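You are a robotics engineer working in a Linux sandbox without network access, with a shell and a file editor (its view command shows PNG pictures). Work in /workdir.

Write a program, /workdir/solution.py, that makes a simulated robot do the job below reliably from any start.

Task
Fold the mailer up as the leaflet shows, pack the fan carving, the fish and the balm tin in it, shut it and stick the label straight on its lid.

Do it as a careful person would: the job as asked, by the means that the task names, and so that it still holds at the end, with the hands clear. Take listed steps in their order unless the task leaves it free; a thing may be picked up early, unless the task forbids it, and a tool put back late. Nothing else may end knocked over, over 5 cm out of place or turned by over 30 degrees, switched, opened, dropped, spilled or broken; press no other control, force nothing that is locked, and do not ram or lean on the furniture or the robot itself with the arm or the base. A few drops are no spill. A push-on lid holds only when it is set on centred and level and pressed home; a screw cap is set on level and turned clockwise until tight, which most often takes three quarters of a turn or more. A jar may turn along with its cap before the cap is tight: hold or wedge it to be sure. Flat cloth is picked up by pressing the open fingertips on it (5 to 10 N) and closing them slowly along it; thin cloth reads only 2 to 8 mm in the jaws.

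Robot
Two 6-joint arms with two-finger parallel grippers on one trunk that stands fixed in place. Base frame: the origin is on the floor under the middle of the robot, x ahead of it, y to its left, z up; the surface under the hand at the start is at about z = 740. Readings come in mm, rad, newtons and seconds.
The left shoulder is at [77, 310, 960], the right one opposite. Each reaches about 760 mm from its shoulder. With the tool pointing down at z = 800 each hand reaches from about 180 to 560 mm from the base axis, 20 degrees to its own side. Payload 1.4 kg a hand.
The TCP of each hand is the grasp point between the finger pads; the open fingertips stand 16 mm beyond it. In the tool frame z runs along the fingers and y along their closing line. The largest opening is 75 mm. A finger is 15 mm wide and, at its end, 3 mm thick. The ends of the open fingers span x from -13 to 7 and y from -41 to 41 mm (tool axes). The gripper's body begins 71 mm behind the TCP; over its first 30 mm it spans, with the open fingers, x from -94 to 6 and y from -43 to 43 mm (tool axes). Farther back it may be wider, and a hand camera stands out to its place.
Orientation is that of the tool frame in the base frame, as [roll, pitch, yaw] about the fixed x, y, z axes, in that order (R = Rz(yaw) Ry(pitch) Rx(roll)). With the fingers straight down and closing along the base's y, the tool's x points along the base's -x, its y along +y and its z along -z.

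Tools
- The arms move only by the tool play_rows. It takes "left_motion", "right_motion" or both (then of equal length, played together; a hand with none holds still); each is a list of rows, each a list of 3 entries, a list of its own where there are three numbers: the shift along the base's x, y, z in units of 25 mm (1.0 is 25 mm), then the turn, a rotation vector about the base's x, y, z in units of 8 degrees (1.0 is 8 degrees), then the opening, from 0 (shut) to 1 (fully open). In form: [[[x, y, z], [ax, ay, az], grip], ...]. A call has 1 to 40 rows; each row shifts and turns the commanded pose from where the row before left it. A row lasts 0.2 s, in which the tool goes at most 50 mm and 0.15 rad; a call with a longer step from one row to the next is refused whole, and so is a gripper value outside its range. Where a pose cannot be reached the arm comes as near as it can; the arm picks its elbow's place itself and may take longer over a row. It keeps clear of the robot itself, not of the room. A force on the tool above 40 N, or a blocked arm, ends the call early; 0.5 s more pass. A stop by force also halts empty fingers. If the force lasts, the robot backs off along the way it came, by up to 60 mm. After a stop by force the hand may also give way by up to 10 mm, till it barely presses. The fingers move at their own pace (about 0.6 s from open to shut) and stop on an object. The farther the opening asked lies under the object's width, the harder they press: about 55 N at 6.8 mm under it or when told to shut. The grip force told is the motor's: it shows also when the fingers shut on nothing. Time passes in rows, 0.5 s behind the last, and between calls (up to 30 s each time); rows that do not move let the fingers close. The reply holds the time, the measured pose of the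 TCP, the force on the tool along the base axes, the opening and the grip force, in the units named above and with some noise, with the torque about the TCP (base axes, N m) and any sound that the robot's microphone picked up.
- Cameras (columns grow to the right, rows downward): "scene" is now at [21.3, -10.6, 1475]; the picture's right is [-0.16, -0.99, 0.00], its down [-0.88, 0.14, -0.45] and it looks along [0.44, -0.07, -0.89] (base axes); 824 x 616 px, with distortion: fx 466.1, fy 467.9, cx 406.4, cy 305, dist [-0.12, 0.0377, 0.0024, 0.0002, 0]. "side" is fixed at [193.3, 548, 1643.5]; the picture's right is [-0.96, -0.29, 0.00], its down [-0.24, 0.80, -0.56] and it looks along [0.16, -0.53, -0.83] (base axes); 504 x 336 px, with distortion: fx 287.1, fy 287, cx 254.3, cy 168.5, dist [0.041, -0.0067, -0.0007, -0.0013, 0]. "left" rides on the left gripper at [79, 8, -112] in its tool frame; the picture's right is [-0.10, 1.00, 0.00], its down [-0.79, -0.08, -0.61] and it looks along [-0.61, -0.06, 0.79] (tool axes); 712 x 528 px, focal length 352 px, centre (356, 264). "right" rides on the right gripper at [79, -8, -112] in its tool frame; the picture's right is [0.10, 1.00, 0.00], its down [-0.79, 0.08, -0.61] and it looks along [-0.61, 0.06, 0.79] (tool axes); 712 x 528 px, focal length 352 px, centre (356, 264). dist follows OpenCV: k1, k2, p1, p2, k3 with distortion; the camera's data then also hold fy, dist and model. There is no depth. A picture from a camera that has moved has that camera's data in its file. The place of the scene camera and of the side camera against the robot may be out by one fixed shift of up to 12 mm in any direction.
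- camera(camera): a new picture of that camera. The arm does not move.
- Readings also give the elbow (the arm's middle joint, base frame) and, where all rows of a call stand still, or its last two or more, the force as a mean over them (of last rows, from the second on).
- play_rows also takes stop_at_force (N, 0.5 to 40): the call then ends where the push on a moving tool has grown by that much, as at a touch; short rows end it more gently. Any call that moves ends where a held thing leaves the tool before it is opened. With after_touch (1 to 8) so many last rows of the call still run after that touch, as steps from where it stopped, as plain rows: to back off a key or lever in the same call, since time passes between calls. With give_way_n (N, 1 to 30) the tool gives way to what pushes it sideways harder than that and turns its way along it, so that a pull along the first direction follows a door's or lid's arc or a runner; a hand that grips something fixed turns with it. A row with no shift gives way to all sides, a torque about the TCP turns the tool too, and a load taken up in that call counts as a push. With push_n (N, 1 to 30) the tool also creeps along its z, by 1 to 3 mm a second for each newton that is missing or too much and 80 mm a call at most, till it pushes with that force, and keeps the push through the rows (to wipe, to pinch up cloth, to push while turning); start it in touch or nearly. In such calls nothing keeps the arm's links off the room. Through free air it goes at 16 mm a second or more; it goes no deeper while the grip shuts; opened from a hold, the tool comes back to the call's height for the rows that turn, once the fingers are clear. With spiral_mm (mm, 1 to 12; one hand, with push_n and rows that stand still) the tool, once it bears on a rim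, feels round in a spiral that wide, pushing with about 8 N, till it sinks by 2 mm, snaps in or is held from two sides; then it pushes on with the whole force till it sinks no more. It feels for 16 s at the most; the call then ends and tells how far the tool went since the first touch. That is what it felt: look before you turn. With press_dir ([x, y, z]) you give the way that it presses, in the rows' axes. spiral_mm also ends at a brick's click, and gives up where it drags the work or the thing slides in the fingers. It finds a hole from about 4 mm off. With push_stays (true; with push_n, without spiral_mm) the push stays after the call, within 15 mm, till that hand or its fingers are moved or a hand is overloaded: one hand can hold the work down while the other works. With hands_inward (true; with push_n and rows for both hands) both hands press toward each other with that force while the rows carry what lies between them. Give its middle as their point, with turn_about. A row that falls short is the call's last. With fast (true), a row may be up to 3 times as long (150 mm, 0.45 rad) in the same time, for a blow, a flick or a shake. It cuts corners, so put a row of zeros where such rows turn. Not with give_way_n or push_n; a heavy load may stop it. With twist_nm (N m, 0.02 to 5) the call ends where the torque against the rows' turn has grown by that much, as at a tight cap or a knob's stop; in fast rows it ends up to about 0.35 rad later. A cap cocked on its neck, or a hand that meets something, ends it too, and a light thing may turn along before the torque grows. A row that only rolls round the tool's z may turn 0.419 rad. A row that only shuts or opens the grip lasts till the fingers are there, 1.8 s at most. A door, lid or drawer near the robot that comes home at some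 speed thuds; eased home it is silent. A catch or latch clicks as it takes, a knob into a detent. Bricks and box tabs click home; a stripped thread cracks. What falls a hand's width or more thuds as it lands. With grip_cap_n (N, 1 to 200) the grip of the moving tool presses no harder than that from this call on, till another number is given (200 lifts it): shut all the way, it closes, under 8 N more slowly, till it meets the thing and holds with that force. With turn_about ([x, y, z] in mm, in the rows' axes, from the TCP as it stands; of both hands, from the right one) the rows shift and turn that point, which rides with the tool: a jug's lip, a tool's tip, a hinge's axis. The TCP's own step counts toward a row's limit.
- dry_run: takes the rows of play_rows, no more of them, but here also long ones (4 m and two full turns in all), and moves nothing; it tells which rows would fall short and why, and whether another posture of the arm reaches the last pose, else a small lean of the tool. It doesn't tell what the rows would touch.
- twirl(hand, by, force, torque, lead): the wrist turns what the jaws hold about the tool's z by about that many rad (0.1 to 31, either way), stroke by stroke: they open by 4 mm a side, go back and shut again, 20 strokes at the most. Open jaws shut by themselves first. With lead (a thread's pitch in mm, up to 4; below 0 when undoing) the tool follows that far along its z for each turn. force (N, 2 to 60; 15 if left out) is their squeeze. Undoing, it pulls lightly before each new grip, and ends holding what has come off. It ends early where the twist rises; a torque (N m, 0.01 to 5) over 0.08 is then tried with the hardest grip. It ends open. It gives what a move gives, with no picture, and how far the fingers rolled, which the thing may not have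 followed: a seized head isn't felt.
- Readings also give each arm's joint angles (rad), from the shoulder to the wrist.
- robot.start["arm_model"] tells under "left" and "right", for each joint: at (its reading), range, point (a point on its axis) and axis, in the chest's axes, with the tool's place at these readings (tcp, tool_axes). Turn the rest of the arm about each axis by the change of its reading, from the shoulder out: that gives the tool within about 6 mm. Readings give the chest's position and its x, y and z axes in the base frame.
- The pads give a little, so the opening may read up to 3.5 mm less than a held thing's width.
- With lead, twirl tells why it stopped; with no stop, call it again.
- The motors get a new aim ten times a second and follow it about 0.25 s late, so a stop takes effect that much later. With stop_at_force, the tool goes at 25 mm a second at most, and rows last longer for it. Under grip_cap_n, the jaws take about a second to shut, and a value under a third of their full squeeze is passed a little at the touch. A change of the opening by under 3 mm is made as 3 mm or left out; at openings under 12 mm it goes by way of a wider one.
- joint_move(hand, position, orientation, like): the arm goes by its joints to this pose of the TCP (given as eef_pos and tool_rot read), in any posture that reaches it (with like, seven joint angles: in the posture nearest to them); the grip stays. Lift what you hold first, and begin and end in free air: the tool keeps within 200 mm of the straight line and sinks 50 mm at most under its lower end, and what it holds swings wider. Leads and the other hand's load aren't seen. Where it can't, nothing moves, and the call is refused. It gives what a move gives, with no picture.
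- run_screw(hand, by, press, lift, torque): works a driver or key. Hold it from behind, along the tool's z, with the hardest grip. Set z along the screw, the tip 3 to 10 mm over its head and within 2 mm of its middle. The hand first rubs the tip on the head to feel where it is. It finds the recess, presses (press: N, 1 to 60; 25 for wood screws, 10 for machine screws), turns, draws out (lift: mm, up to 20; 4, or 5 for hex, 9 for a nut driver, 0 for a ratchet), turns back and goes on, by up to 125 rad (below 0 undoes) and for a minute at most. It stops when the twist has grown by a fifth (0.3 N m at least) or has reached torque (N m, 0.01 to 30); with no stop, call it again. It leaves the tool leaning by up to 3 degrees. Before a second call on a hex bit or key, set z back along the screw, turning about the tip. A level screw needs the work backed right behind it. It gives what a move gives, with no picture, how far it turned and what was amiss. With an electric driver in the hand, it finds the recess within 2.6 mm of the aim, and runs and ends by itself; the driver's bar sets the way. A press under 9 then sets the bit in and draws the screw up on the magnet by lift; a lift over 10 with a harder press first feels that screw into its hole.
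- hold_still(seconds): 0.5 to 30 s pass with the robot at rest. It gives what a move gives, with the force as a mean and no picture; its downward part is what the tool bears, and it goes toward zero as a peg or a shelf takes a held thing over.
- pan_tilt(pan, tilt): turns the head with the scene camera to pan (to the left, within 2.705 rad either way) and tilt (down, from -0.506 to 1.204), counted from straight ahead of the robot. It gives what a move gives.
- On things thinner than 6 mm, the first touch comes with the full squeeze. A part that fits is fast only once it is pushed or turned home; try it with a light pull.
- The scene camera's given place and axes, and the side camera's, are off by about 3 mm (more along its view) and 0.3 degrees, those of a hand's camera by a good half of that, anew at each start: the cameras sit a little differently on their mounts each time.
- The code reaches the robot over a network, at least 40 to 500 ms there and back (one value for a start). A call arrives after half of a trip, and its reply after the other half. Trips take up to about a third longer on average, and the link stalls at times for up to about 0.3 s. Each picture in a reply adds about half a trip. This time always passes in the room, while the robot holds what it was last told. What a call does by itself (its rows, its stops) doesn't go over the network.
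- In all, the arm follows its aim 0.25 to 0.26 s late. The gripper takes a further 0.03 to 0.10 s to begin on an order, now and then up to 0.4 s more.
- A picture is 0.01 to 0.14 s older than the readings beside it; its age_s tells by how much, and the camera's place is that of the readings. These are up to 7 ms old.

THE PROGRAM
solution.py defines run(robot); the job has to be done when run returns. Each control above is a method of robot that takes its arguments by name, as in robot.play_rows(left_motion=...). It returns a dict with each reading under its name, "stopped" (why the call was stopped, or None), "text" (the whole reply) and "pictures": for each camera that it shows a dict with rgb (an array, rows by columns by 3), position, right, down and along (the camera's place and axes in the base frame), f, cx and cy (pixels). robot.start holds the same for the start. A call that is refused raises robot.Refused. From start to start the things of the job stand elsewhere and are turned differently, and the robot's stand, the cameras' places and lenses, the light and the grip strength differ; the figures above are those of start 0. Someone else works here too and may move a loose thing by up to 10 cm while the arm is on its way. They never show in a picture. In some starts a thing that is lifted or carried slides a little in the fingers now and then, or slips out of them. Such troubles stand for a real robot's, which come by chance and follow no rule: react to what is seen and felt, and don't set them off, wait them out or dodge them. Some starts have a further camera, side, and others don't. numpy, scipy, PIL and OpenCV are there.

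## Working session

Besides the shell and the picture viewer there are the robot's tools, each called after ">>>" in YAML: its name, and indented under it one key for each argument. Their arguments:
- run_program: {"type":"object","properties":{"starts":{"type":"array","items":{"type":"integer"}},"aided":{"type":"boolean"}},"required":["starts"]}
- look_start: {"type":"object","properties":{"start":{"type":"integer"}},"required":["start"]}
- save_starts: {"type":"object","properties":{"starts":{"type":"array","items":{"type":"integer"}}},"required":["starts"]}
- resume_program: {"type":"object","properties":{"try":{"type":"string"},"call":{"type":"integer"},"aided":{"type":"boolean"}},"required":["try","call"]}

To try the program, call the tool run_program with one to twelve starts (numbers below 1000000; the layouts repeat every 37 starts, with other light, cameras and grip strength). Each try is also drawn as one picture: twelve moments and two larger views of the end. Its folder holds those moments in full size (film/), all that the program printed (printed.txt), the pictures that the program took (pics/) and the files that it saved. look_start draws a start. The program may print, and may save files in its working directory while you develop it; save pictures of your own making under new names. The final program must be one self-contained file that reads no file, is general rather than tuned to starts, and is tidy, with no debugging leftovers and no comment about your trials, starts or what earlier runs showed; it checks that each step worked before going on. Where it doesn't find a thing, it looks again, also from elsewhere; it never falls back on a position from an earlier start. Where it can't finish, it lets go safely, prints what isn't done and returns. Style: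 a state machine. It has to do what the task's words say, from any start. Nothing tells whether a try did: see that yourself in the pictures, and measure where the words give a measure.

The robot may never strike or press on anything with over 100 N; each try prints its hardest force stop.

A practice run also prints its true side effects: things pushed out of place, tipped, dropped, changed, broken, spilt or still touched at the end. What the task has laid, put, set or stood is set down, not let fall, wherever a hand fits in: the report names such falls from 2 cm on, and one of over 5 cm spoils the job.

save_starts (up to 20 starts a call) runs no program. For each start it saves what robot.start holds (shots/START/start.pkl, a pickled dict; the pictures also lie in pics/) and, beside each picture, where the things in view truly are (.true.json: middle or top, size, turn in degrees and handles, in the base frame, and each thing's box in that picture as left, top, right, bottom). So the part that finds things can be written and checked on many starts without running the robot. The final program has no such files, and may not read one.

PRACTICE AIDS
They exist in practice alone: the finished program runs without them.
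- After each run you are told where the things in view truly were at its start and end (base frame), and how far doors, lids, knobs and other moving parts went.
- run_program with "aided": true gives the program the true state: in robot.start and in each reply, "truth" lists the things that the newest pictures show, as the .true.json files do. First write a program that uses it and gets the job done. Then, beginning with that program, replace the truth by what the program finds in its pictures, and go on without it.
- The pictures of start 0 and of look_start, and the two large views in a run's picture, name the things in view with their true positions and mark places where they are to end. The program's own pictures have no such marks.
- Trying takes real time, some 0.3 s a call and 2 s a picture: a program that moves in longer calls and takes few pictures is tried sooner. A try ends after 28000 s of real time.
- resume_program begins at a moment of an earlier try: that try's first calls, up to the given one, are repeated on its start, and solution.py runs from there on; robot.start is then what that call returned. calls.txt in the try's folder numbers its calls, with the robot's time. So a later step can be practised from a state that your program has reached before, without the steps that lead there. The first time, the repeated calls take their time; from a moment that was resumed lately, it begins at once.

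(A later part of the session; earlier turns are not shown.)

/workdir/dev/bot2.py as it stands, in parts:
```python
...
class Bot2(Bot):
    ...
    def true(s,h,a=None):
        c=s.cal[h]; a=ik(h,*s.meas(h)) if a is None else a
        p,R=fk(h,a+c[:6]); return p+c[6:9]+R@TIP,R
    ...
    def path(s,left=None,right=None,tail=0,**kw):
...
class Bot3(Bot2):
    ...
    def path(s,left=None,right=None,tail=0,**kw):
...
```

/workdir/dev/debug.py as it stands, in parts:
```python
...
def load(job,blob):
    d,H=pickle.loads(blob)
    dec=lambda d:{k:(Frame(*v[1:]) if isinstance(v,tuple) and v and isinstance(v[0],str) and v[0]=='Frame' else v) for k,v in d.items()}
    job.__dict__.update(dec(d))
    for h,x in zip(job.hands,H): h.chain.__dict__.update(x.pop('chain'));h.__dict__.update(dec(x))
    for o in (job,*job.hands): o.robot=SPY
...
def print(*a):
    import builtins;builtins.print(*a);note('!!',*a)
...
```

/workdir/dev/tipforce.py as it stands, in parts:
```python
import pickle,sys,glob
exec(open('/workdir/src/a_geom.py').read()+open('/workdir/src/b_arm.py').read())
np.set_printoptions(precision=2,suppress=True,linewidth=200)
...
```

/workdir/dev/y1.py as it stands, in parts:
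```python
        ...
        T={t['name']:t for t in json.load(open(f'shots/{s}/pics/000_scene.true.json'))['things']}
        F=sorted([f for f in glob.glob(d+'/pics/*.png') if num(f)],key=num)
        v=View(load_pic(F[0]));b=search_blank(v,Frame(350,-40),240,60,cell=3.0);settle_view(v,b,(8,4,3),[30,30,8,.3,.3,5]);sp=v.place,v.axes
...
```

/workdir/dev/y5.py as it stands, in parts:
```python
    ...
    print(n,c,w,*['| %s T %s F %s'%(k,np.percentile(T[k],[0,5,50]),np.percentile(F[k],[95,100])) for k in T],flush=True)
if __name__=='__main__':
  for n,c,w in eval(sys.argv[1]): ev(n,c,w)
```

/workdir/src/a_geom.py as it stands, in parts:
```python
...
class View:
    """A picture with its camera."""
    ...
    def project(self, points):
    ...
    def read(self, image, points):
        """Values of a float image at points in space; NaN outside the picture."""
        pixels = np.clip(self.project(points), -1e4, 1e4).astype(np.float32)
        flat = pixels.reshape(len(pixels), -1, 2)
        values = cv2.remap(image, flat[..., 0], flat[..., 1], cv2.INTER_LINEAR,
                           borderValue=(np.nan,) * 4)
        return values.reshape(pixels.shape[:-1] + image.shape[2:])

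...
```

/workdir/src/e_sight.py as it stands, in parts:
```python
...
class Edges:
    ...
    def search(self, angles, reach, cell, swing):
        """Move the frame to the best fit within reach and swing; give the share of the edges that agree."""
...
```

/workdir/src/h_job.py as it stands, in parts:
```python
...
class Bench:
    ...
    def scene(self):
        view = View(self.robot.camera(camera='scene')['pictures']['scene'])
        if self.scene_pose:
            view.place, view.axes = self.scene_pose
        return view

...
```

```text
truly, at the start (base frame, mm): mailer middle [353.0, -117.0, 741.0], turned -98.0 degrees; fan carving middle [550.0, 215.0, 757.0], turned -90.0 degrees; mailer inside top [357.0, -118.0, 743.0], turned -98.0 degrees; fish middle [470.0, 216.0, 757.0], turned -90.0 degrees; balm tin middle [390.0, 215.0, 757.0], turned -90.0 degrees; label middle [463.0, -435.0, 815.0], turned -78.0 degrees; mailer right outer wall middle [334.0, -251.0, 741.0], turned to 0.0 degrees (shut 90.0, open 0.0); yellow duster middle [308.0, 366.0, 758.0], its own corners [[218.0, 404.0, 741.0], [199.0, 359.0, 741.0], [398.0, 365.0, 741.0], [348.0, 435.0, 743.0]], 31% lying open; mailer right wall top middle [329.0, -290.0, 741.0], turned to 0.0 degrees (shut 90.0, open 0.0); mailer right back ear middle [432.0, -252.0, 741.0], turned to 0.0 degrees (shut 90.0, open 0.0); mailer right front ear middle [240.0, -225.0, 741.0], turned to -0.0 degrees (shut 90.0, open 0.0); mailer back wall middle [451.0, -131.0, 741.0], turned to -0.0 degrees (shut 90.0, open 0.0); mailer front wall middle [257.0, -103.0, 741.0], turned to 0.0 degrees (shut 90.0, open 0.0); mailer right inner wall middle [323.0, -329.0, 741.0], turned to 0.0 degrees (shut 90.0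, open 0.0); mailer right lid wing middle [530.0, -258.0, 741.0], turned to 0.0 degrees (shut 90.0, open 0.0); mailer lid middle [546.0, -145.0, 741.0], turned to -0.0 degrees (shut 90.0, open 0.0)
truly, at the end (base frame, mm): mailer middle [359.0, -56.0, 741.0], turned -92.0 degrees; fan carving middle [366.0, -99.0, 751.0], turned -19.0 degrees; mailer inside top [363.0, -56.0, 743.0], turned -92.0 degrees; fish middle [363.0, -48.0, 751.0], turned -3.0 degrees; balm tin middle [363.0, -7.0, 751.0], turned -91.0 degrees; label middle [361.0, -77.0, 815.0], turned -91.0 degrees; yellow duster middle [308.0, 366.0, 758.0], its own corners [[218.0, 404.0, 741.0], [199.0, 359.0, 741.0], [398.0, 365.0, 741.0], [348.0, 435.0, 743.0]], 31% lying open; label feeder middle [501.0, -427.0, 777.0], turned -78.0 degrees; blue duster middle [534.0, 374.0, 755.0], its own corners [[510.0, 367.0, 746.0], [465.0, 342.0, 741.0], [644.0, 345.0, 741.0], [640.0, 470.0, 741.0]], 35% lying open; mailer right wall top middle [357.0, -151.0, 815.0], turned to 89.7 degrees (shut 90.0, open 0.0); order board middle [470.0, 215.0, 744.0], turned -90.0 degrees; mailer right front ear middle [323.0, -150.0, 777.0], turned to 89.6 degrees (shut 90.0, open 0.0); mailer right outer wall middle [357.0, -155.0, 778.0], turned to 89.6 degrees (shut 90.0, open 0.0); mailer right inner wall middle [357.0, -148.0, 779.0], turned to 89.7 degrees (shut 90.0, open 0.0); mailer right back ear middle [390.0, -152.0, 776.0], turned to 89.6 degrees (shut 90.0, open 0.0); mailer right lid wing middle [359.0, -137.0, 786.0], turned to 103.1 degrees (shut 90.0, open 0.0)
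truly, parts that move: mailer right outer wall turns from 90 (shut) to 0 (open) degrees: 0 at the start, 0 to 90.4 on the way, 89.6 at the end; mailer right wall top turns from 90 (shut) to 0 (open) degrees: 0 at the start, 0 to 90.7 on the way, 89.7 at the end; mailer right back ear turns from 90 (shut) to 0 (open) degrees: 0 at the start, 0 to 172 on the way, 89.6 at the end; mailer right front ear turns from 90 (shut) to 0 (open) degrees: -0 at the start, -0 to 172 on the way, 89.6 at the end; mailer back wall turns from 90 (shut) to 0 (open) degrees: -0 at the start, -0 to 92.2 on the way, 90.7 at the end; mailer front wall turns from 90 (shut) to 0 (open) degrees: 0 at the start, 0 to 90.9 on the way, 89.4 at the end; mailer right inner wall turns from 90 (shut) to 0 (open) degrees: 0 at the start, 0 to 140 on the way, 89.7 at the end; mailer right lid wing turns from 90 (shut) to 0 (open) degrees: 0 at the start, 0 to 172 on the way, 103.1 at the end
Setback in raise_front: the back ear has slipped from the fingers
The mailer is packed, shut and labelled.

start 145: the program ran to its end; ended at 1121 s after 916 calls; force stops 0; side effects: none; picture: runs/097_start145/film.png
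truly, at the start (base frame, mm): mailer middle [360.0, -72.0, 741.0], turned -72.0 degrees; fan carving middle [588.0, 267.0, 757.0], turned -89.0 degrees; mailer inside top [364.0, -71.0, 743.0], turned -72.0 degrees; fish middle [508.0, 267.0, 757.0], turned -89.0 degrees; balm tin middle [428.0, 264.0, 757.0], turned -89.0 degrees; label middle [508.0, -384.0, 815.0], turned -92.0 degrees; mailer front wall middle [267.0, -101.0, 741.0], turned to 0.0 degrees (shut 90.0, open 0.0); mailer right front ear middle [305.0, -218.0, 741.0], turned to -0.0 degrees (shut 90.0, open 0.0); mailer right outer wall middle [401.0, -200.0, 741.0], turned to 0.0 degrees (shut 90.0, open 0.0); yellow duster middle [358.0, 416.0, 758.0], its own corners [[268.0, 454.0, 741.0], [249.0, 409.0, 741.0], [448.0, 415.0, 741.0], [398.0, 485.0, 743.0]], 31% lying open; mailer right wall top middle [413.0, -238.0, 741.0], turned to 0.0 degrees (shut 90.0, open 0.0); mailer left front ear middle [231.0, 16.0, 741.0], turned to -0.0 degrees (shut 90.0, open 0.0); mailer back wall middle [453.0, -42.0, 741.0], turned to -0.0 degrees (shut 90.0, open 0.0); mailer right inner wall middle [425.0, -276.0, 741.0], turned to 0.0 degrees (shut 90.0, open 0.0); mailer right back ear middle [489.0, -159.0, 741.0], turned to 0.0 degrees (shut 90.0, open 0.0); mailer left outer wall middle [319.0, 57.0, 741.0], turned to 0.0 degrees (shut 90.0, open 0.0)
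truly, at the end (base frame, mm): mailer middle [353.0, 20.0, 741.0], turned -96.0 degrees; fan carving middle [350.0, -21.0, 751.0], turned -27.0 degrees; mailer inside top [357.0, 20.0, 743.0], turned -96.0 degrees; fish middle [352.0, 31.0, 751.0], turned -14.0 degrees; balm tin middle [365.0, 70.0, 751.0], turned -96.0 degrees; label middle [350.0, 0.0, 814.0], turned -97.0 degrees; yellow duster middle [358.0, 416.0, 758.0], its own corners [[268.0, 454.0, 741.0], [249.0, 409.0, 741.0], [448.0, 415.0, 741.0], [398.0, 485.0, 743.0]], 31% lying open; label feeder middle [546.0, -386.0, 777.0], turned -92.0 degrees; blue duster middle [583.0, 424.0, 755.0], its own corners [[560.0, 417.0, 746.0], [515.0, 392.0, 741.0], [694.0, 396.0, 741.0], [690.0, 520.0, 741.0]], 35% lying open; order board middle [508.0, 266.0, 744.0], turned -89.0 degrees; mailer left wall top middle [364.0, 115.0, 815.0], turned to 83.7 degrees (shut 90.0, open 0.0); mailer left front ear middle [330.0, 118.0, 777.0], turned to 89.6 degrees (shut 90.0, open 0.0); mailer left outer wall middle [364.0, 118.0, 778.0], turned to 89.7 degrees (shut 90.0, open 0.0); mailer left inner wall middle [363.0, 111.0, 779.0], turned to 95.7 degrees (shut 90.0, open 0.0); mailer left lid wing middle [364.0, 103.0, 785.0], turned to 98.1 degrees (shut 90.0, open 0.0); mailer left back ear middle [397.0, 111.0, 776.0], turned to 89.6 degrees (shut 90.0, open 0.0)
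truly, parts that move: mailer front wall turns from 90 (shut) to 0 (open) degrees: 0 at the start, 0 to 91.1 on the way, 89.5 at the end; mailer right front ear turns from 90 (shut) to 0 (open) degrees: -0 at the start, -0 to 172 on the way, 89.6 at the end; mailer right outer wall turns from 90 (shut) to 0 (open) degrees: 0 at the start, 0 to 90.4 on the way, 89.6 at the end; mailer right wall top turns from 90 (shut) to 0 (open) degrees: 0 at the start, -0.2 to 90.7 on the way, 88.5 at the end; mailer left front ear turns from 90 (shut) to 0 (open) degrees: -0 at the start, -0 to 172 on the way, 89.6 at the end; mailer back wall turns from 90 (shut) to 0 (open) degrees: -0 at the start, -0 to 92.2 on the way, 90.7 at the end; mailer right inner wall turns from 90 (shut) to 0 (open) degrees: 0 at the start, 0 to 140.4 on the way, 91 at the end; mailer right back ear turns from 90 (shut) to 0 (open) degrees: 0 at the start, 0 to 172 on the way, 89.6 at the end
The mailer is packed, shut and labelled.

start 162: the program ran to its end; ended at 1078 s after 898 calls; force stops 0; side effects: none; picture: runs/097_start162/film.png
truly, at the start (base frame, mm): mailer middle [281.0, -20.0, 741.0], turned -86.0 degrees; fan carving middle [524.0, 304.0, 757.0], turned -94.0 degrees; mailer inside top [285.0, -19.0, 743.0], turned -86.0 degrees; fish middle [445.0, 310.0, 757.0], turned -94.0 degrees; balm tin middle [365.0, 315.0, 757.0], turned -94.0 degrees; label middle [411.0, -349.0, 815.0], turned -86.0 degrees; yellow duster middle [258.0, 466.0, 758.0], its own corners [[168.0, 504.0, 741.0], [149.0, 459.0, 741.0], [348.0, 465.0, 741.0], [298.0, 535.0, 743.0]], 31% lying open; mailer front wall middle [184.0, -27.0, 741.0], turned to 0.0 degrees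 (shut 90.0, open 0.0); mailer right outer wall middle [292.0, -154.0, 741.0], turned to 0.0 degrees (shut 90.0, open 0.0); mailer back wall middle [379.0, -12.0, 741.0], turned to -0.0 degrees (shut 90.0, open 0.0); mailer right front ear middle [194.0, -150.0, 741.0], turned to -0.0 degrees (shut 90.0, open 0.0); mailer right back ear middle [387.0, -134.0, 741.0], turned to 0.0 degrees (shut 90.0, open 0.0); mailer right wall top middle [295.0, -194.0, 741.0], turned to 0.0 degrees (shut 90.0, open 0.0); mailer left outer wall middle [270.0, 115.0, 741.0], turned to 0.0 degrees (shut 90.0, open 0.0); mailer right inner wall middle [298.0, -233.0, 741.0], turned to 0.0 degrees (shut 90.0, open 0.0); mailer left front ear middle [175.0, 95.0, 741.0], turned to -0.0 degrees (shut 90.0, open 0.0)
truly, at the end (base frame, mm): mailer middle [370.0, 75.0, 741.0], turned -91.0 degrees; fan carving middle [377.0, 37.0, 751.0], turned -22.0 degrees; mailer inside top [374.0, 75.0, 743.0], turned -91.0 degrees; fish middle [371.0, 87.0, 751.0], turned -2.0 degrees; balm tin middle [373.0, 129.0, 751.0], turned -97.0 degrees; label middle [369.0, 54.0, 814.0], turned -91.0 degrees; yellow duster middle [258.0, 466.0, 758.0], its own corners [[168.0, 504.0, 741.0], [149.0, 459.0, 741.0], [348.0, 465.0, 741.0], [298.0, 535.0, 743.0]], 31% lying open; label feeder middle [449.0, -347.0, 777.0], turned -86.0 degrees; blue duster middle [483.0, 474.0, 755.0], its own corners [[460.0, 467.0, 746.0], [415.0, 442.0, 741.0], [594.0, 446.0, 741.0], [590.0, 570.0, 741.0]], 35% lying open; order board middle [445.0, 309.0, 744.0], turned -94.0 degrees; mailer left wall top middle [371.0, 170.0, 815.0], turned to 85.6 degrees (shut 90.0, open 0.0); mailer left front ear middle [337.0,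 171.0, 777.0], turned to 89.6 degrees (shut 90.0, open 0.0); mailer left outer wall middle [371.0, 174.0, 778.0], turned to 89.6 degrees (shut 90.0, open 0.0); mailer left inner wall middle [371.0, 166.0, 779.0], turned to 93.8 degrees (shut 90.0, open 0.0); mailer left lid wing middle [373.0, 159.0, 785.0], turned to 96.2 degrees (shut 90.0, open 0.0); mailer left back ear middle [405.0, 170.0, 776.0], turned to 89.6 degrees (shut 90.0, open 0.0)
truly, parts that move: mailer front wall turns from 90 (shut) to 0 (open) degrees: 0 at the start, 0 to 91 on the way, 89.5 at the end; mailer right outer wall turns from 90 (shut) to 0 (open) degrees: 0 at the start, 0 to 90.4 on the way, 89.6 at the end; mailer back wall turns from 90 (shut) to 0 (open) degrees: -0 at the start, -0.1 to 92.2 on the way, 90.7 at the end; mailer right front ear turns from 90 (shut) to 0 (open) degrees: -0 at the start, -0 to 172 on the way, 89.6 at the end; mailer right back ear turns from 90 (shut) to 0 (open) degrees: 0 at the start, 0 to 172 on the way, 89.6 at the end; mailer right wall top turns from 90 (shut) to 0 (open) degrees: 0 at the start, 0 to 90.8 on the way, 88 at the end; mailer left outer wall turns from 90 (shut) to 0 (open) degrees: 0 at the start, 0 to 90.4 on the way, 89.6 at the end; mailer right inner wall turns from 90 (shut) to 0 (open) degrees: 0 at the start, 0 to 139.2 on the way, 91.4 at the end
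Setback in shut_lid: the lid does not stay shut
The mailer is packed, shut and labelled.

start 170: the program ran to its end; ended at 1093 s after 902 calls; force stops 0; side effects: none; picture: runs/097_start170/film.png
truly, at the start (base frame, mm): mailer middle [362.0, 27.0, 741.0], turned -96.0 degrees; fan carving middle [614.0, 365.0, 757.0], turned -91.0 degrees; mailer inside top [366.0, 27.0, 743.0], turned -96.0 degrees; fish middle [534.0, 368.0, 757.0], turned -91.0 degrees; balm tin middle [454.0, 369.0, 757.0], turned -91.0 degrees; label middle [513.0, -292.0, 815.0], turned -97.0 degrees; mailer right front ear middle [254.0, -85.0, 741.0], turned to -0.0 degrees (shut 90.0, open 0.0); mailer right outer wall middle [349.0, -107.0, 741.0], turned to 0.0 degrees (shut 90.0, open 0.0); mailer front wall middle [265.0, 37.0, 741.0], turned to 0.0 degrees (shut 90.0, open 0.0); yellow duster middle [358.0, 516.0, 758.0], its own corners [[268.0, 554.0, 741.0], [249.0, 509.0, 741.0], [448.0, 515.0, 741.0], [398.0, 585.0, 743.0]], 31% lying open; mailer right wall top middle [345.0, -147.0, 741.0], turned to 0.0 degrees (shut 90.0, open 0.0); mailer right inner wall middle [341.0, -186.0, 741.0], turned to 0.0 degrees (shut 90.0, open 0.0); mailer right back ear middle [446.0, -105.0, 741.0], turned to 0.0 degrees (shut 90.0, open 0.0); mailer back wall middle [460.0, 17.0, 741.0], turned to -0.0 degrees (shut 90.0, open 0.0); mailer left front ear middle [278.0, 159.0, 741.0], turned to -0.0 degrees (shut 90.0, open 0.0); mailer left outer wall middle [376.0, 161.0, 741.0], turned to 0.0 degrees (shut 90.0, open 0.0)
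truly, at the end (base frame, mm): mailer middle [355.0, 36.0, 741.0], turned -90.0 degrees; fan carving middle [358.0, -2.0, 751.0], turned -24.0 degrees; mailer inside top [359.0, 36.0, 743.0], turned -90.0 degrees; fish middle [352.0, 49.0, 751.0], turned -3.0 degrees; balm tin middle [358.0, 90.0, 751.0], turned -89.0 degrees; label middle [360.0, 17.0, 814.0], turned -91.0 degrees; yellow duster middle [358.0, 516.0, 758.0], its own corners [[268.0, 554.0, 741.0], [249.0, 509.0, 741.0], [448.0, 515.0, 741.0], [398.0, 585.0, 743.0]], 31% lying open; order board middle [535.0, 367.0, 744.0], turned -91.0 degrees; label feeder middle [551.0, -296.0, 777.0], turned -97.0 degrees; mailer left wall top middle [356.0, 132.0, 815.0], turned to 84.6 degrees (shut 90.0, open 0.0); blue duster middle [584.0, 524.0, 755.0], its own corners [[560.0, 517.0, 746.0], [515.0, 492.0, 741.0], [694.0, 495.0, 741.0], [690.0, 620.0, 741.0]], 35% lying open; mailer left front ear middle [322.0, 132.0, 777.0], turned to 89.6 degrees (shut 90.0, open 0.0); mailer left outer wall middle [356.0, 135.0, 778.0], turned to 89.7 degrees (shut 90.0, open 0.0); mailer left inner wall middle [356.0, 128.0, 779.0], turned to 94.8 degrees (shut 90.0, open 0.0); mailer left lid wing middle [357.0, 120.0, 785.0], turned to 96.4 degrees (shut 90.0, open 0.0); mailer left back ear middle [389.0, 131.0, 776.0], turned to 89.6 degrees (shut 90.0, open 0.0)
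truly, parts that move: mailer right front ear turns from 90 (shut) to 0 (open) degrees: -0 at the start, -0 to 172 on the way, 89.6 at the end; mailer right outer wall turns from 90 (shut) to 0 (open) degrees: 0 at the start, 0 to 90.4 on the way, 89.6 at the end; mailer front wall turns from 90 (shut) to 0 (open) degrees: 0 at the start, 0 to 90.6 on the way, 89.5 at the end; mailer right wall top turns from 90 (shut) to 0 (open) degrees: 0 at the start, 0 to 91.1 on the way, 88.9 at the end; mailer right inner wall turns from 90 (shut) to 0 (open) degrees: 0 at the start, 0 to 139.6 on the way, 90.5 at the end; mailer right back ear turns from 90 (shut) to 0 (open) degrees: 0 at the start, 0 to 172 on the way, 89.6 at the end; mailer back wall turns from 90 (shut) to 0 (open) degrees: -0 at the start, -0 to 92.2 on the way, 90.7 at the end; mailer left front ear turns from 90 (shut) to 0 (open) degrees: -0 at the start, -0 to 171.2 on the way, 89.6 at the end
The mailer is packed, shut and labelled.
```

```bash
cd /workdir && OMP_NUM_THREADS=1 python3 dev/y10.py 097_; cat dev/y10.py | head -30; diff -r old/src_088/f_moves.py src/f_moves.py; diff old/src_088/h_job.py src/h_job.py | grep -n -B2 -A8 "pitch_by_label\|3.2" | head -40; grep -n "def start_side" -A22 src/f_moves.py
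```

```text
__name__='x';exec(open('/workdir/dev/y2.py').read())
ims=[]
for d,r in D.items():
    if sys.argv[1] in d:
        v=view(r['pics'][-1]);ims.append(crop(v,Frame(300,np.clip(r['lane']+40,-45,10)),90,450,d[5:]))
sheet(ims,4)
111c111
<     hand.go(u=next((u for u in range(-44, 0, 8) if hand.reaches(u=u - 4, z=-12)), 0), z=45)
---
>     hand.go(u=next((u for u in np.arange(-34 - 0.7 * pitch, 0, 8) if hand.reaches(u=u - 4, z=-12)), 0), z=45)
2-<         return np.clip((112 - self.box.local(self.label.origin)[0]) / 2.5, 0, 14)
3----
4:>         return np.clip((122 - self.box.local(self.label.origin)[0]) / 3.2, 0, 14)
5:371,372c371,372
6-<         for name, spot in spots.items():
7-<             if spot is None:
8----
9->         for name in list(spots):
10->             if spots[name] is None:
11-374,375c374,375
12-<             if not self.holds(spot):
13-<                 self.fetch(name, spot)
--
17-376a377
18->             del spots[name]
19:382,383c383,384
20-<     def fetch(self, name, spot):
21-<         """Take a thing that was seen at a frame, after a closer look, and lay it in the box."""
22----
23->     def fetch(self, name, spots):
24->         """Take one of the things that were seen at some frames, after a closer look, and lay it in the box."""
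25-385,386c386,387
26-<         for _ in range(4):
27-<             flip = (spot.yaw + 25) % 180 - 25 - spot.yaw
--
35->             spots[name] = seen = see_closely(hand.look(), name, spot, BOARD, 120)
36->             if seen and seen.near(spot, 25, 15) and not make_room(hand, spots, name):
37:392,393c393,394
38-<                 spot, seen = seen, see_thing(hand.look(), name, seen, BOARD, 120, 20) or seen
39-<                 if seen.near(spot, 12, 10):
40----
41->                 spots[name] = see_thing(hand.look(), name, seen, BOARD, 120, 20)
42->                 if spots[name] and spots[name].near(seen, 12, 10):
43-397c398
44-<             if seen is None:
45----
108:def start_side(hand, box, force, pitch):
109-    """Bend a side's inner wall up so far that a finger gets under it."""
110-    hand.fly(box, u=-30, w=SIDE_EDGE, z=70, roll=4, pitch=pitch, gap=73, finger=OUTER)
111-    hand.go(u=next((u for u in np.arange(-34 - 0.7 * pitch, 0, 8) if hand.reaches(u=u - 4, z=-12)), 0), z=45)
112-    lift_by_edge(hand, ROLL_HINGE, SIDE_EDGE + TAB * (hand.stance['u'] < -10), 85, force, dip=9)
113-    hand.sweep([dict(u=-20, w=205, z=120), dict(w=330)])
114-
115-
116-def crease_ear(hand, box, u, angle):
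117-    """Fold an ear, from the angle that it has, so far over its flat wall that it springs back to upright."""
118-    hand.fly(box, u=u, w=160, z=80, roll=4, pitch=-14 * (u < 0), gap=60, finger=OUTER)
119-    table = lift_by_edge(hand, EAR_HINGE, EAR_HINGE + EAR, 68) if angle < 20 else 1
120-    hand.sweep([dict(w=160, z=50, roll=15, gap=30), dict(w=158, z=table + 4, roll=18)]
121-               + [dict(w=w, z=z, roll=22, speed=8)
122-                  for w, z in ((140, table + 6), (128, 16), (112, 29), (95, 41), (82, 42))], settle=1)
123-    for force in 4, 8, 12:
124-        if hand.miss()[1] > 9:
125-            hand.go(push=(0, -force, 0), settle=2)
126-    if hand.miss()[1] < 13:
127-        hand.sweep([on_arc('w', EAR_HINGE, a, 41, roll=25, gap=20) for a in (122, 140, 158, 172)], speed=10,
128-                   settle=20 if hand.name == 'left' else 8)
129-    hand.sweep([on_arc('w', EAR_HINGE, a, 44) for a in (130, 100, 75)] + [dict(z=90, w=130, roll=10)], speed=16)
130-Traceback (most recent call last):
  File "/workdir/dev/y10.py", line 6, in <module>
    sheet(ims,4)
    ~~~~~^^^^^^^
  File "<string>", line 21, in sheet
ValueError: max() iterable argument is empty
```

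View /tmp/m.jpg

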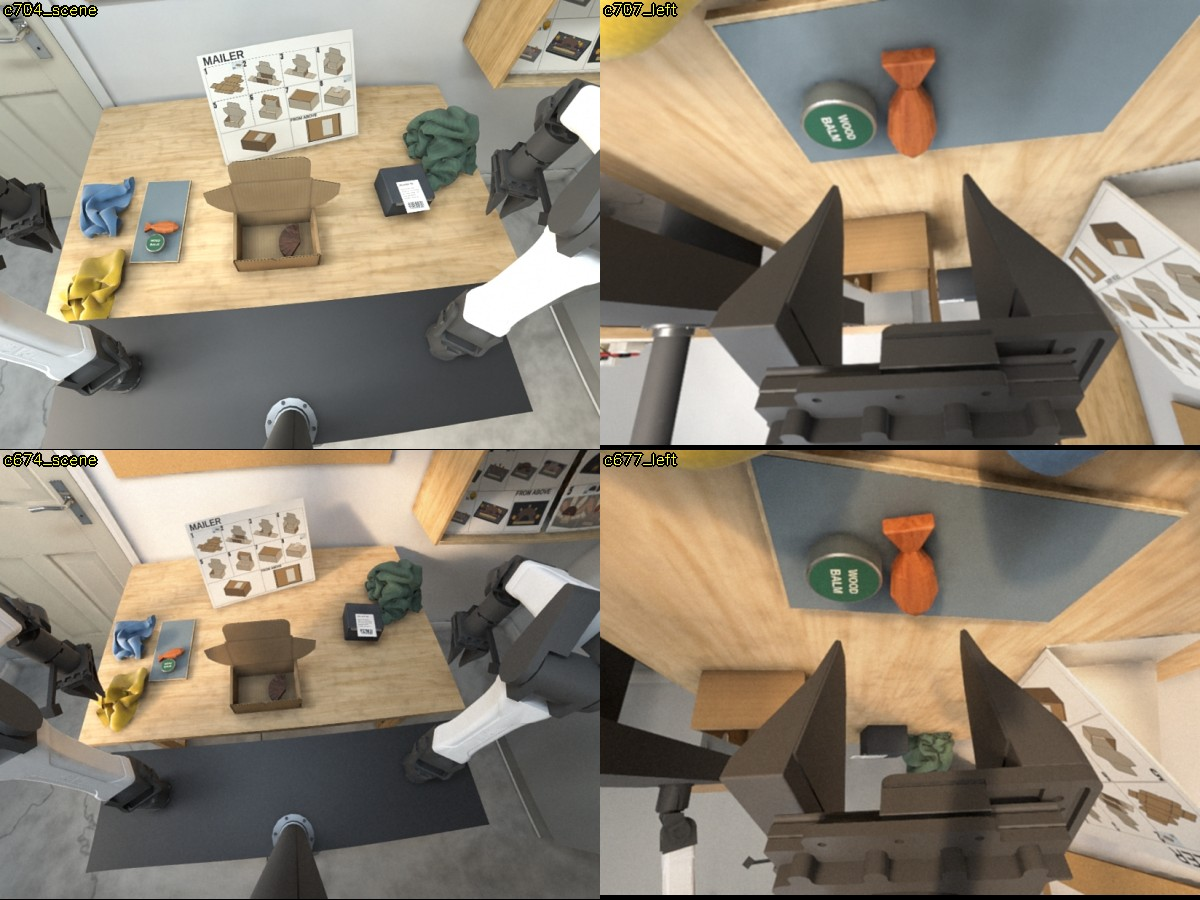

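```bash
cd /workdir && cat > dev/ends.py <<'E'
import sys,glob,json,cv2,numpy as np,re
exec(open('/workdir/src/a_geom.py').read())
def crop(f,c,h,W,tag):
    cam=json.load(open(f[:-4]+'.json'));im=cv2.imread(f);v=View(dict(cam,rgb=im));x,y=v.project([*c,780]).astype(int)
    im=cv2.resize(im[max(y-h,0):y+h,max(x-h*4//3,0):x+h*4//3],(W,W*3//4),interpolation=cv2.INTER_CUBIC)
    cv2.putText(im,tag,(3,16),0,.55,(0,0,0),3);cv2.putText(im,tag,(3,16),0,.55,(0,255,255),1);return im
if __name__=='__main__':
    ims=[]
    for d in sorted(glob.glob(f'/workdir/runs/{sys.argv[1]}_*')):
        P=sorted(glob.glob(d+'/pics/*.png'),key=lambda f:int(re.search(r'/(\d+)_\w+.png',f)[1]));S=[f for f in P if 'scene' in f]
        i=max(k for k,f in enumerate(P) if 'left' in f);after=[f for f in P[i:] if 'scene' in f]
        ims+=[crop(after[1],(350,-20),75,300,d[-3:]+' packed'),crop(S[-1],(350,0),75,300,d[-3:]+' end')]
    cv2.imwrite('/tmp/m.jpg',np.vstack([np.hstack(ims[k:k+6]) for k in range(0,len(ims),6)]),[1,92])
E
ls runs/097_start139/pics | head -5; python3 dev/ends.py 097
```

```text
000_left.json
000_left.png
000_right.json
000_right.png
000_scene.json
```

View /tmp/m.jpg

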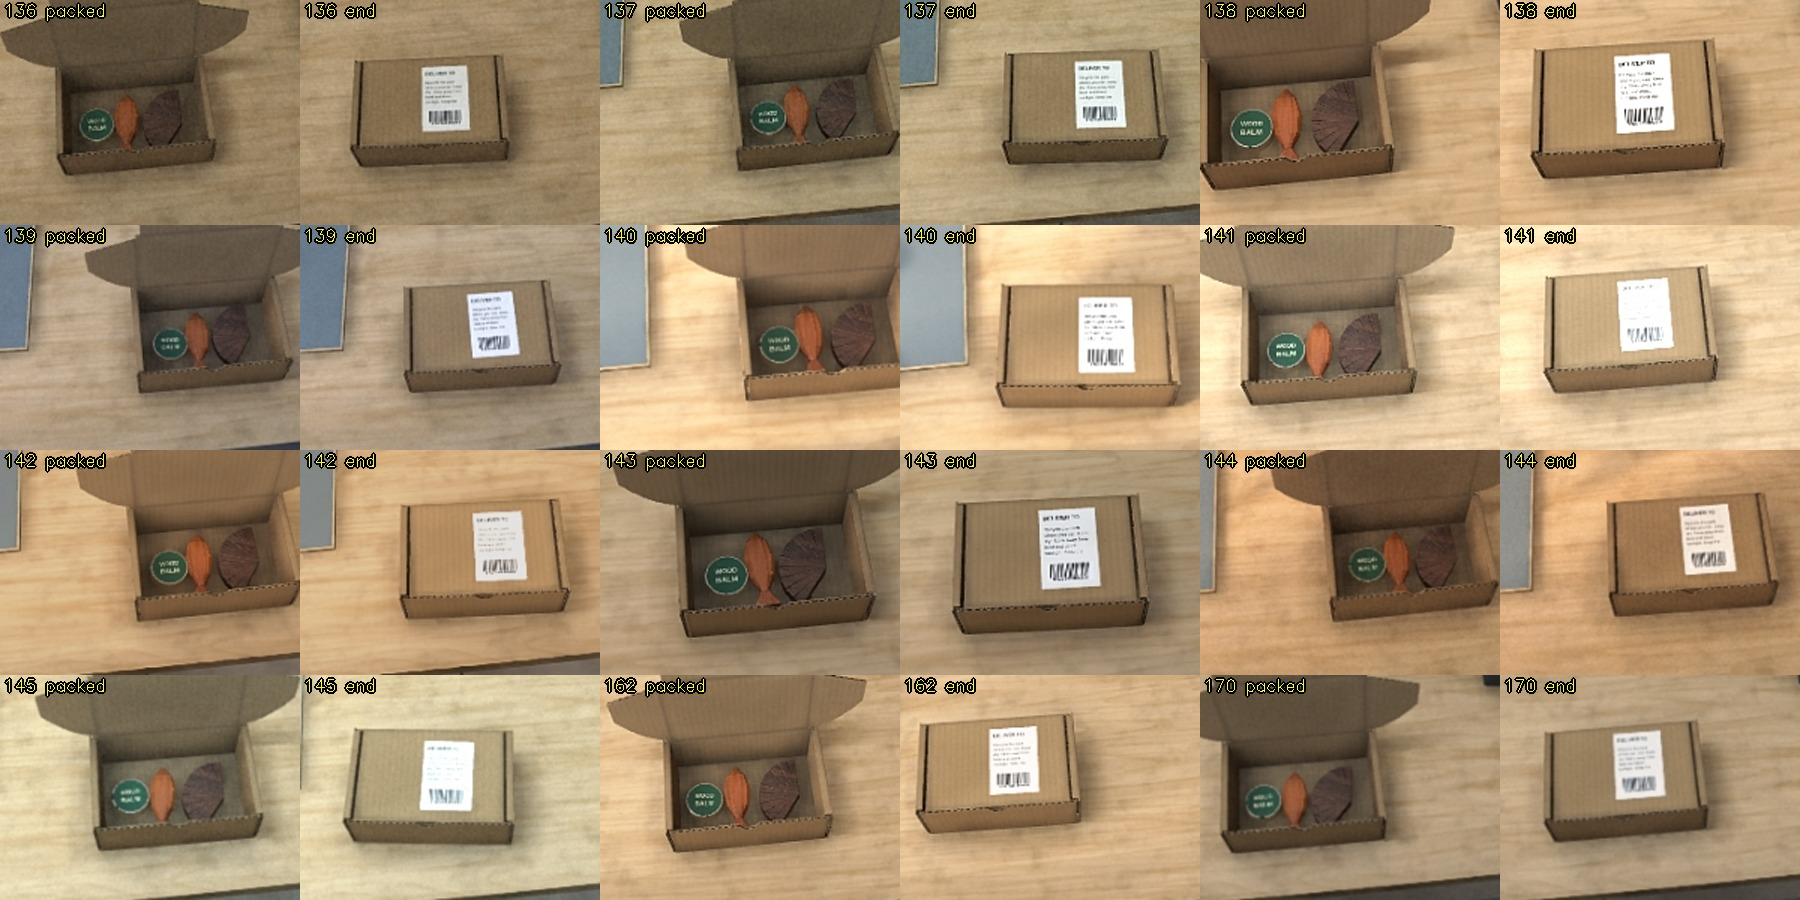

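```bash
cd /workdir; grep -n "def lift_by_edge" -A32 src/f_moves.py; head -3 runs/097_start143/calls.txt | cut -c1-300; grep -n camera runs/097_start143/calls.txt | sed -n 18,70p | cut -c1-60 | tr '\n' ';' | cut -c1-1800; ls runs/097_start143/pics/*.png | sed -n 24,40p | xargs -n1 basename | tr '\n' ' '; cat runs/097_start143/pics/$(ls runs/097_start143/pics | grep right.json | sed -n 12p); grep -n -i "stop\|limit" runs/097_start140/calls.txt | cut -c1-200
```

```text
94:def lift_by_edge(hand, hinge, edge, angle, force=16, dip=0):
95-    """Raise a flat flap by the friction of a fingertip against its edge, and let it spring back.
96-
97-    Up to the angle dip the hand turns with the flap, so that its other finger keeps the hinge down.
98-    """
99-    edge, table = feel_edge(hand, edge)
100-    hand.sweep([dict(w=edge, push=(0, -force, 0))]
101-               + [on_arc('w', hinge, a, edge - hinge, table + 1.5, force + min(a / 4, 2), speed=1 if a < 8 else 3 + a / 6,
102-                         roll=hand.stance['roll'] - min(a, np.interp(a, (25, 60), (dip, 0))))
103-                  for a in np.r_[5, 8, np.linspace(13, angle, 9)]])
104-    hand.go(speed=8, **on_arc('w', hinge, angle - 6, edge - hinge + 12, table))
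105-    return table
106-
107-
108-def start_side(hand, box, force, pitch):
109-    """Bend a side's inner wall up so far that a finger gets under it."""
110-    hand.fly(box, u=-30, w=SIDE_EDGE, z=70, roll=4, pitch=pitch, gap=73, finger=OUTER)
111-    hand.go(u=next((u for u in np.arange(-34 - 0.7 * pitch, 0, 8) if hand.reaches(u=u - 4, z=-12)), 0), z=45)
112-    lift_by_edge(hand, ROLL_HINGE, SIDE_EDGE + TAB * (hand.stance['u'] < -10), 85, force, dip=9)
113-    hand.sweep([dict(u=-20, w=205, z=120), dict(w=330)])
114-
115-
116-def crease_ear(hand, box, u, angle):
117-    """Fold an ear, from the angle that it has, so far over its flat wall that it springs back to upright."""
118-    hand.fly(box, u=u, w=160, z=80, roll=4, pitch=-14 * (u < 0), gap=60, finger=OUTER)
119-    table = lift_by_edge(hand, EAR_HINGE, EAR_HINGE + EAR, 68) if angle < 20 else 1
120-    hand.sweep([dict(w=160, z=50, roll=15, gap=30), dict(w=158, z=table + 4, roll=18)]
121-               + [dict(w=w, z=z, roll=22, speed=8)
122-                  for w, z in ((140, table + 6), (128, 16), (112, 29), (95, 41), (82, 42))], settle=1)
123-    for force in 4, 8, 12:
124-        if hand.miss()[1] > 9:
125-            hand.go(push=(0, -force, 0), settle=2)
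126-    if hand.miss()[1] < 13:
1 0.2 s dry_run
2 3.8 s play_rows
3 4.0 s dry_run
71:71 85.2 s camera;84:84 99.7 s camera;85:85 100.2 s camera;128:128 137.2 s camera;135:135 148.0 s camera;163:163 177.1 s camera;164:164 178.2 s camera;194:194 208.4 s camera;195:195 209.4 s camera;223:223 238.5 s camera;224:224 239.6 s camera;254:254 270.1 s camera;255:255 271.2 s camera;285:285 301.7 s camera;286:286 302.7 s camera;318:318 334.5 s camera;319:319 335.7 s camera;336:336 358.5 s camera;343:343 370.9 s camera;373:373 401.7 s camera;374:374 402.8 s camera;406:406 434.8 s camera;407:407 435.9 s camera;435:435 465.1 s camera;436:436 466.1 s camera;466:466 497.1 s camera;467:467 498.1 s camera;497:497 528.9 s camera;498:498 529.9 s camera;528:528 560.5 s camera;529:529 561.6 s camera;546:546 584.3 s camera;553:553 596.6 s camera;581:581 626.8 s camera;582:582 628.0 s camera;612:612 658.6 s camera;613:613 659.6 s camera;645:645 691.6 s camera;646:646 692.6 s camera;676:676 722.9 s camera;677:677 723.9 s camera;705:705 753.3 s camera;706:706 754.4 s camera;734:734 783.7 s camera;735:735 784.8 s camera;752:752 807.6 s camera;759:759 820.0 s camera;789:789 850.8 s camera;790:790 851.9 s camera;819:819 888.1 s camera;820:820 889.2 s camera;827:827 896.1 s camera;854:854 931.2 s camera;
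100_scene.png 1020_scene.png 1021_left.png 1024_scene.png 1037_scene.png 1052_scene.png 1065_scene.png 1066_left.png 1069_scene.png 1076_scene.png 1097_scene.png 1098_left.png 1103_scene.png 1116_scene.png 1165_scene.png 1170_scene.png 1181_scene.png {"position": [245.5, -378.3, 987.3], "right": [-0.1326, 0.9886, 0.071], "down": [0.7522, 0.0537, 0.6567], "along": [0.6453, 0.1405, -0.7509], "f": 352.0, "cx": 356.0, "cy": 264.0, "age_s": 0.034}
```

```bash
cd /workdir && grep -n "def feel_edge" -B8 -A16 src/f_moves.py; ls runs/097_start143/pics/*.png | xargs -n1 basename | sort -n | sed -n 22,75p | tr '\n' ' '; echo; ls runs/097_start143/film; cat > /tmp/s.py <<'E'
import sys;sys.path.insert(0,'/workdir/dev');from ends import *
d='/workdir/runs/097_start143'
P=sorted(glob.glob(d+'/pics/*.png'),key=lambda f:int(re.search(r'/(\d+)_\w+.png',f)[1]))
N=lambda f:int(re.search(r'/(\d+)_\w+.png',f)[1])
R=[f for f in P if 'right' in f][9:]
ims=[cv2.resize(cv2.imread(f),(480,356)) for f in (R[0],R[3],R[8],R[19])]
F=sorted(glob.glob(d+'/film/*'))
ims+=[cv2.resize(cv2.imread(f),(480,356)) for f in F[1:5]]
cv2.imwrite('/tmp/m.jpg',np.vstack([np.hstack(ims[k:k+4]) for k in (0,4)]),[1,92])
E
python3 /tmp/s.py
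```

```text
73-
74-def on_arc(key, hinge, angle, radius, height=CARD / 2, force=0.0, lead=0.0, **rest):
75-    """The stance on a flap that is folded up by an angle, pushing toward its hinge and leading round it."""
76-    away, up = np.sign(hinge) * np.array([key == 'u', key == 'w', 0]), np.array([0, 0, 1])
77-    push = -(force * cos(angle) + lead * sin(angle)) * away + (lead * cos(angle) - force * sin(angle)) * up
78-    return {key: hinge + np.sign(hinge) * radius * cos(angle), 'z': height + radius * sin(angle), 'push': push, **rest}
79-
80-
81:def feel_edge(hand, edge):
82-    """Slide a fingertip along the table till it stops at a flap's edge; give that edge and the table's height."""
83-    for margin in 8, 12, 16:
84-        hand.go(w=edge + margin, z=20, push=NO_PUSH)
85-        table = touch_down(hand)
86-        hand.go(w=edge, z=hand.stance['z'] - 0.8, push=(0, -14, 0), speed=1)
87-        if hand.where()[1] > edge - 10:
88-            break
89-    while hand.where()[2] < table + 0.8 and hand.stance['z'] < table + 4:
90-        hand.go(z=hand.stance['z'] + 0.9, settle=1)
91-    return np.clip(hand.where()[1], edge - 5, edge + 4), table
92-
93-
94-def lift_by_edge(hand, hinge, edge, angle, force=16, dip=0):
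95-    """Raise a flat flap by the friction of a fingertip against its edge, and let it spring back.
96-
97-    Up to the angle dip the hand turns with the flap, so that its other finger keeps the hinge down.
083_right.png 099_scene.png 100_scene.png 148_scene.png 156_scene.png 187_scene.png 188_right.png 220_scene.png 221_right.png 251_scene.png 252_right.png 284_scene.png 285_right.png 317_scene.png 318_right.png 351_scene.png 352_right.png 370_scene.png 377_scene.png 408_scene.png 409_right.png 442_scene.png 443_right.png 472_scene.png 473_right.png 504_scene.png 505_right.png 536_scene.png 537_right.png 568_scene.png 569_right.png 586_scene.png 593_scene.png 621_scene.png 622_right.png 652_scene.png 653_right.png 685_scene.png 686_right.png 716_scene.png 717_right.png 745_scene.png 746_right.png 774_scene.png 775_right.png 792_scene.png 799_scene.png 829_scene.png 830_right.png 859_scene.png 860_right.png 867_scene.png 894_scene.png 895_right.png 
00_0s.png
01_187s.png
02_497s.png
03_888s.png
04_1086s.png
05_1187s.png
06_1373s.png
07_1406s.png
08_1573s.png
09_1648s.png
10_1737s.png
11_1816s.png
```

View /tmp/m.jpg

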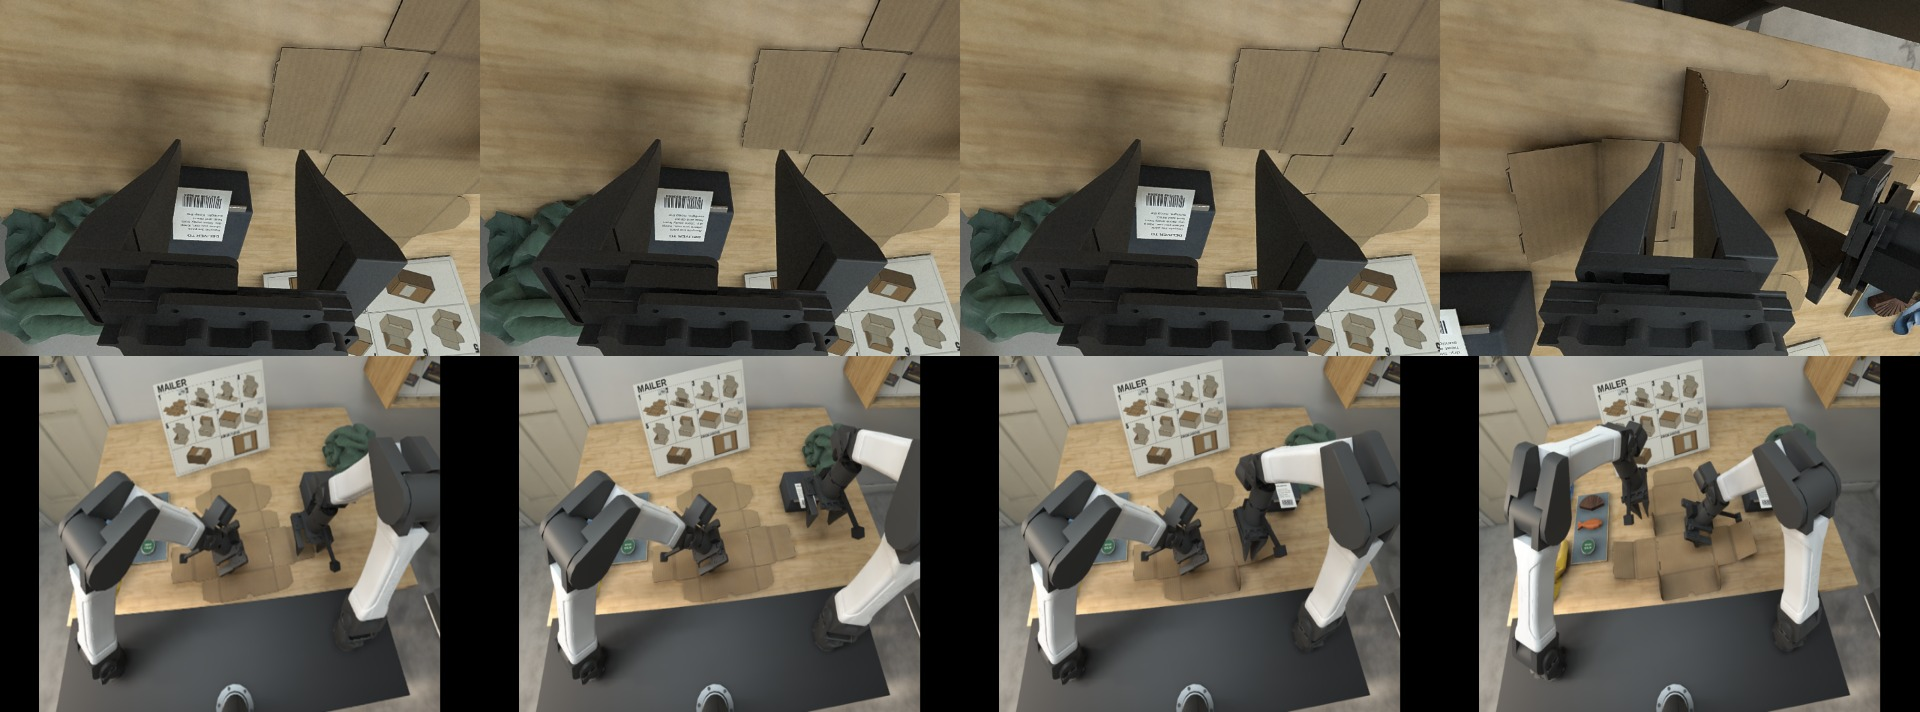

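```bash
cd /workdir && cat > /tmp/s.py <<'E'
import sys;sys.path.insert(0,'/workdir/dev');from ends import *
N=lambda f:int(re.search(r'/(\d+)_\w+.json',f)[1])
rows={}
for run in('085','086','087','088','089','092','093','097'):
  for d in sorted(glob.glob(f'/workdir/runs/{run}_*')):
    st=int(d.split('start')[1]);tj=json.load(open(glob.glob(f'/workdir/shots/{st%37}/pics/*scene.true.json')[0]));tj=tj if isinstance(tj,list) else tj['things'];T={t['name']:t for t in tj}
    out=[]
    for side in('right','left'):
        C=[json.load(open(f)) for f in sorted(glob.glob(d+f'/pics/*_{side}.json'),key=N)][9:]
        if not C: out.append((0,0,0));continue
        p0=np.array(C[0]['position']);n=0
        for c in C:
            if np.linalg.norm(np.array(c['position'])-p0)>45: break
            n+=1
        a=C[0]['along'];out.append((n,np.degrees(np.arctan2(a[0],-a[2]))-37.7,p0[0]))
    x=np.clip(T['mailer']['centre'][0]+8,303,345)
    rows.setdefault('old' if run<'090' else 'new',[]).append((T['label']['centre'][0]+8-x,out[0][0],out[1][0],out[0][1],out[0][2],d[14:],st%37))
for k,R in rows.items():
    print(k)
    for lo,hi in((0,108),(108,118),(118,130),(130,150),(150,400)):
        S=[r for r in R if lo<=r[0]<hi];print('  d',lo,hi,'right',sorted(r[1] for r in S))
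    print('  left',np.bincount([r[2] for r in R]))
    for r in R:
        if r[1]>2 or r[6] in(32,28): print('    ',r[5],'layout',r[6],'d %.0f n %d pitch %.0f camx %.0f'%(r[0],r[1],r[3],r[4]))
E
python3 /tmp/s.py; grep -n "TAB\b\|tab" src/c_flat.py src/d_box.py | head
```

```text
old
  d 0 108 right [2, 2, 2, 2, 2, 3, 3]
  d 108 118 right [1, 1, 1, 1, 2, 2, 2, 2, 5]
  d 118 130 right [1, 1, 1, 1, 1, 1, 1, 1, 1, 1, 1, 1, 1, 2, 2, 2, 2, 2, 3, 3, 3, 3, 4]
  d 130 150 right [2, 2]
  d 150 400 right [1, 1, 1, 1, 1, 1, 1, 1, 1, 1, 1, 1, 1, 2, 2, 2, 2, 3, 3]
  left [ 0 35 14  6  3  2]
     085_start0 layout 0 d 168 n 3 pitch 3 camx 190
     085_start14 layout 14 d 116 n 5 pitch 3 camx 186
     085_start22 layout 22 d 176 n 3 pitch 4 camx 235
     086_start11 layout 11 d 91 n 3 pitch 16 camx 204
     086_start53 layout 16 d 119 n 3 pitch -4 camx 200
     086_start60 layout 23 d 105 n 3 pitch -5 camx 205
     086_start70 layout 33 d 126 n 3 pitch -1 camx 234
     087_start28 layout 28 d 125 n 3 pitch 7 camx 247
     087_start32 layout 32 d 126 n 3 pitch -1 camx 250
     088_start102 layout 28 d 125 n 4 pitch 7 camx 247
     088_start106 layout 32 d 126 n 1 pitch 2 camx 254
new
  d 0 108 right [1, 1, 2, 2]
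  d 108 118 right [1, 1, 1, 1, 2, 2, 2, 3]
  d 118 130 right [1, 1, 1, 1, 1, 2, 2, 8, 9, 19]
  d 130 150 right [1, 1]
  d 150 400 right [1, 1, 1, 1, 1, 1, 1, 1, 1, 1, 1, 2]
  left [ 0 28  6  2]
     092_start32 layout 32 d 126 n 9 pitch 0 camx 251
     093_start130 layout 19 d 116 n 3 pitch 4 camx 198
     093_start32 layout 32 d 126 n 1 pitch 3 camx 246
     097_start139 layout 28 d 125 n 8 pitch 9 camx 244
     097_start143 layout 32 d 126 n 19 pitch 3 camx 247
src/c_flat.py:111:    """Move a view's camera along the table so that what it saw at one frame lies at another."""
```

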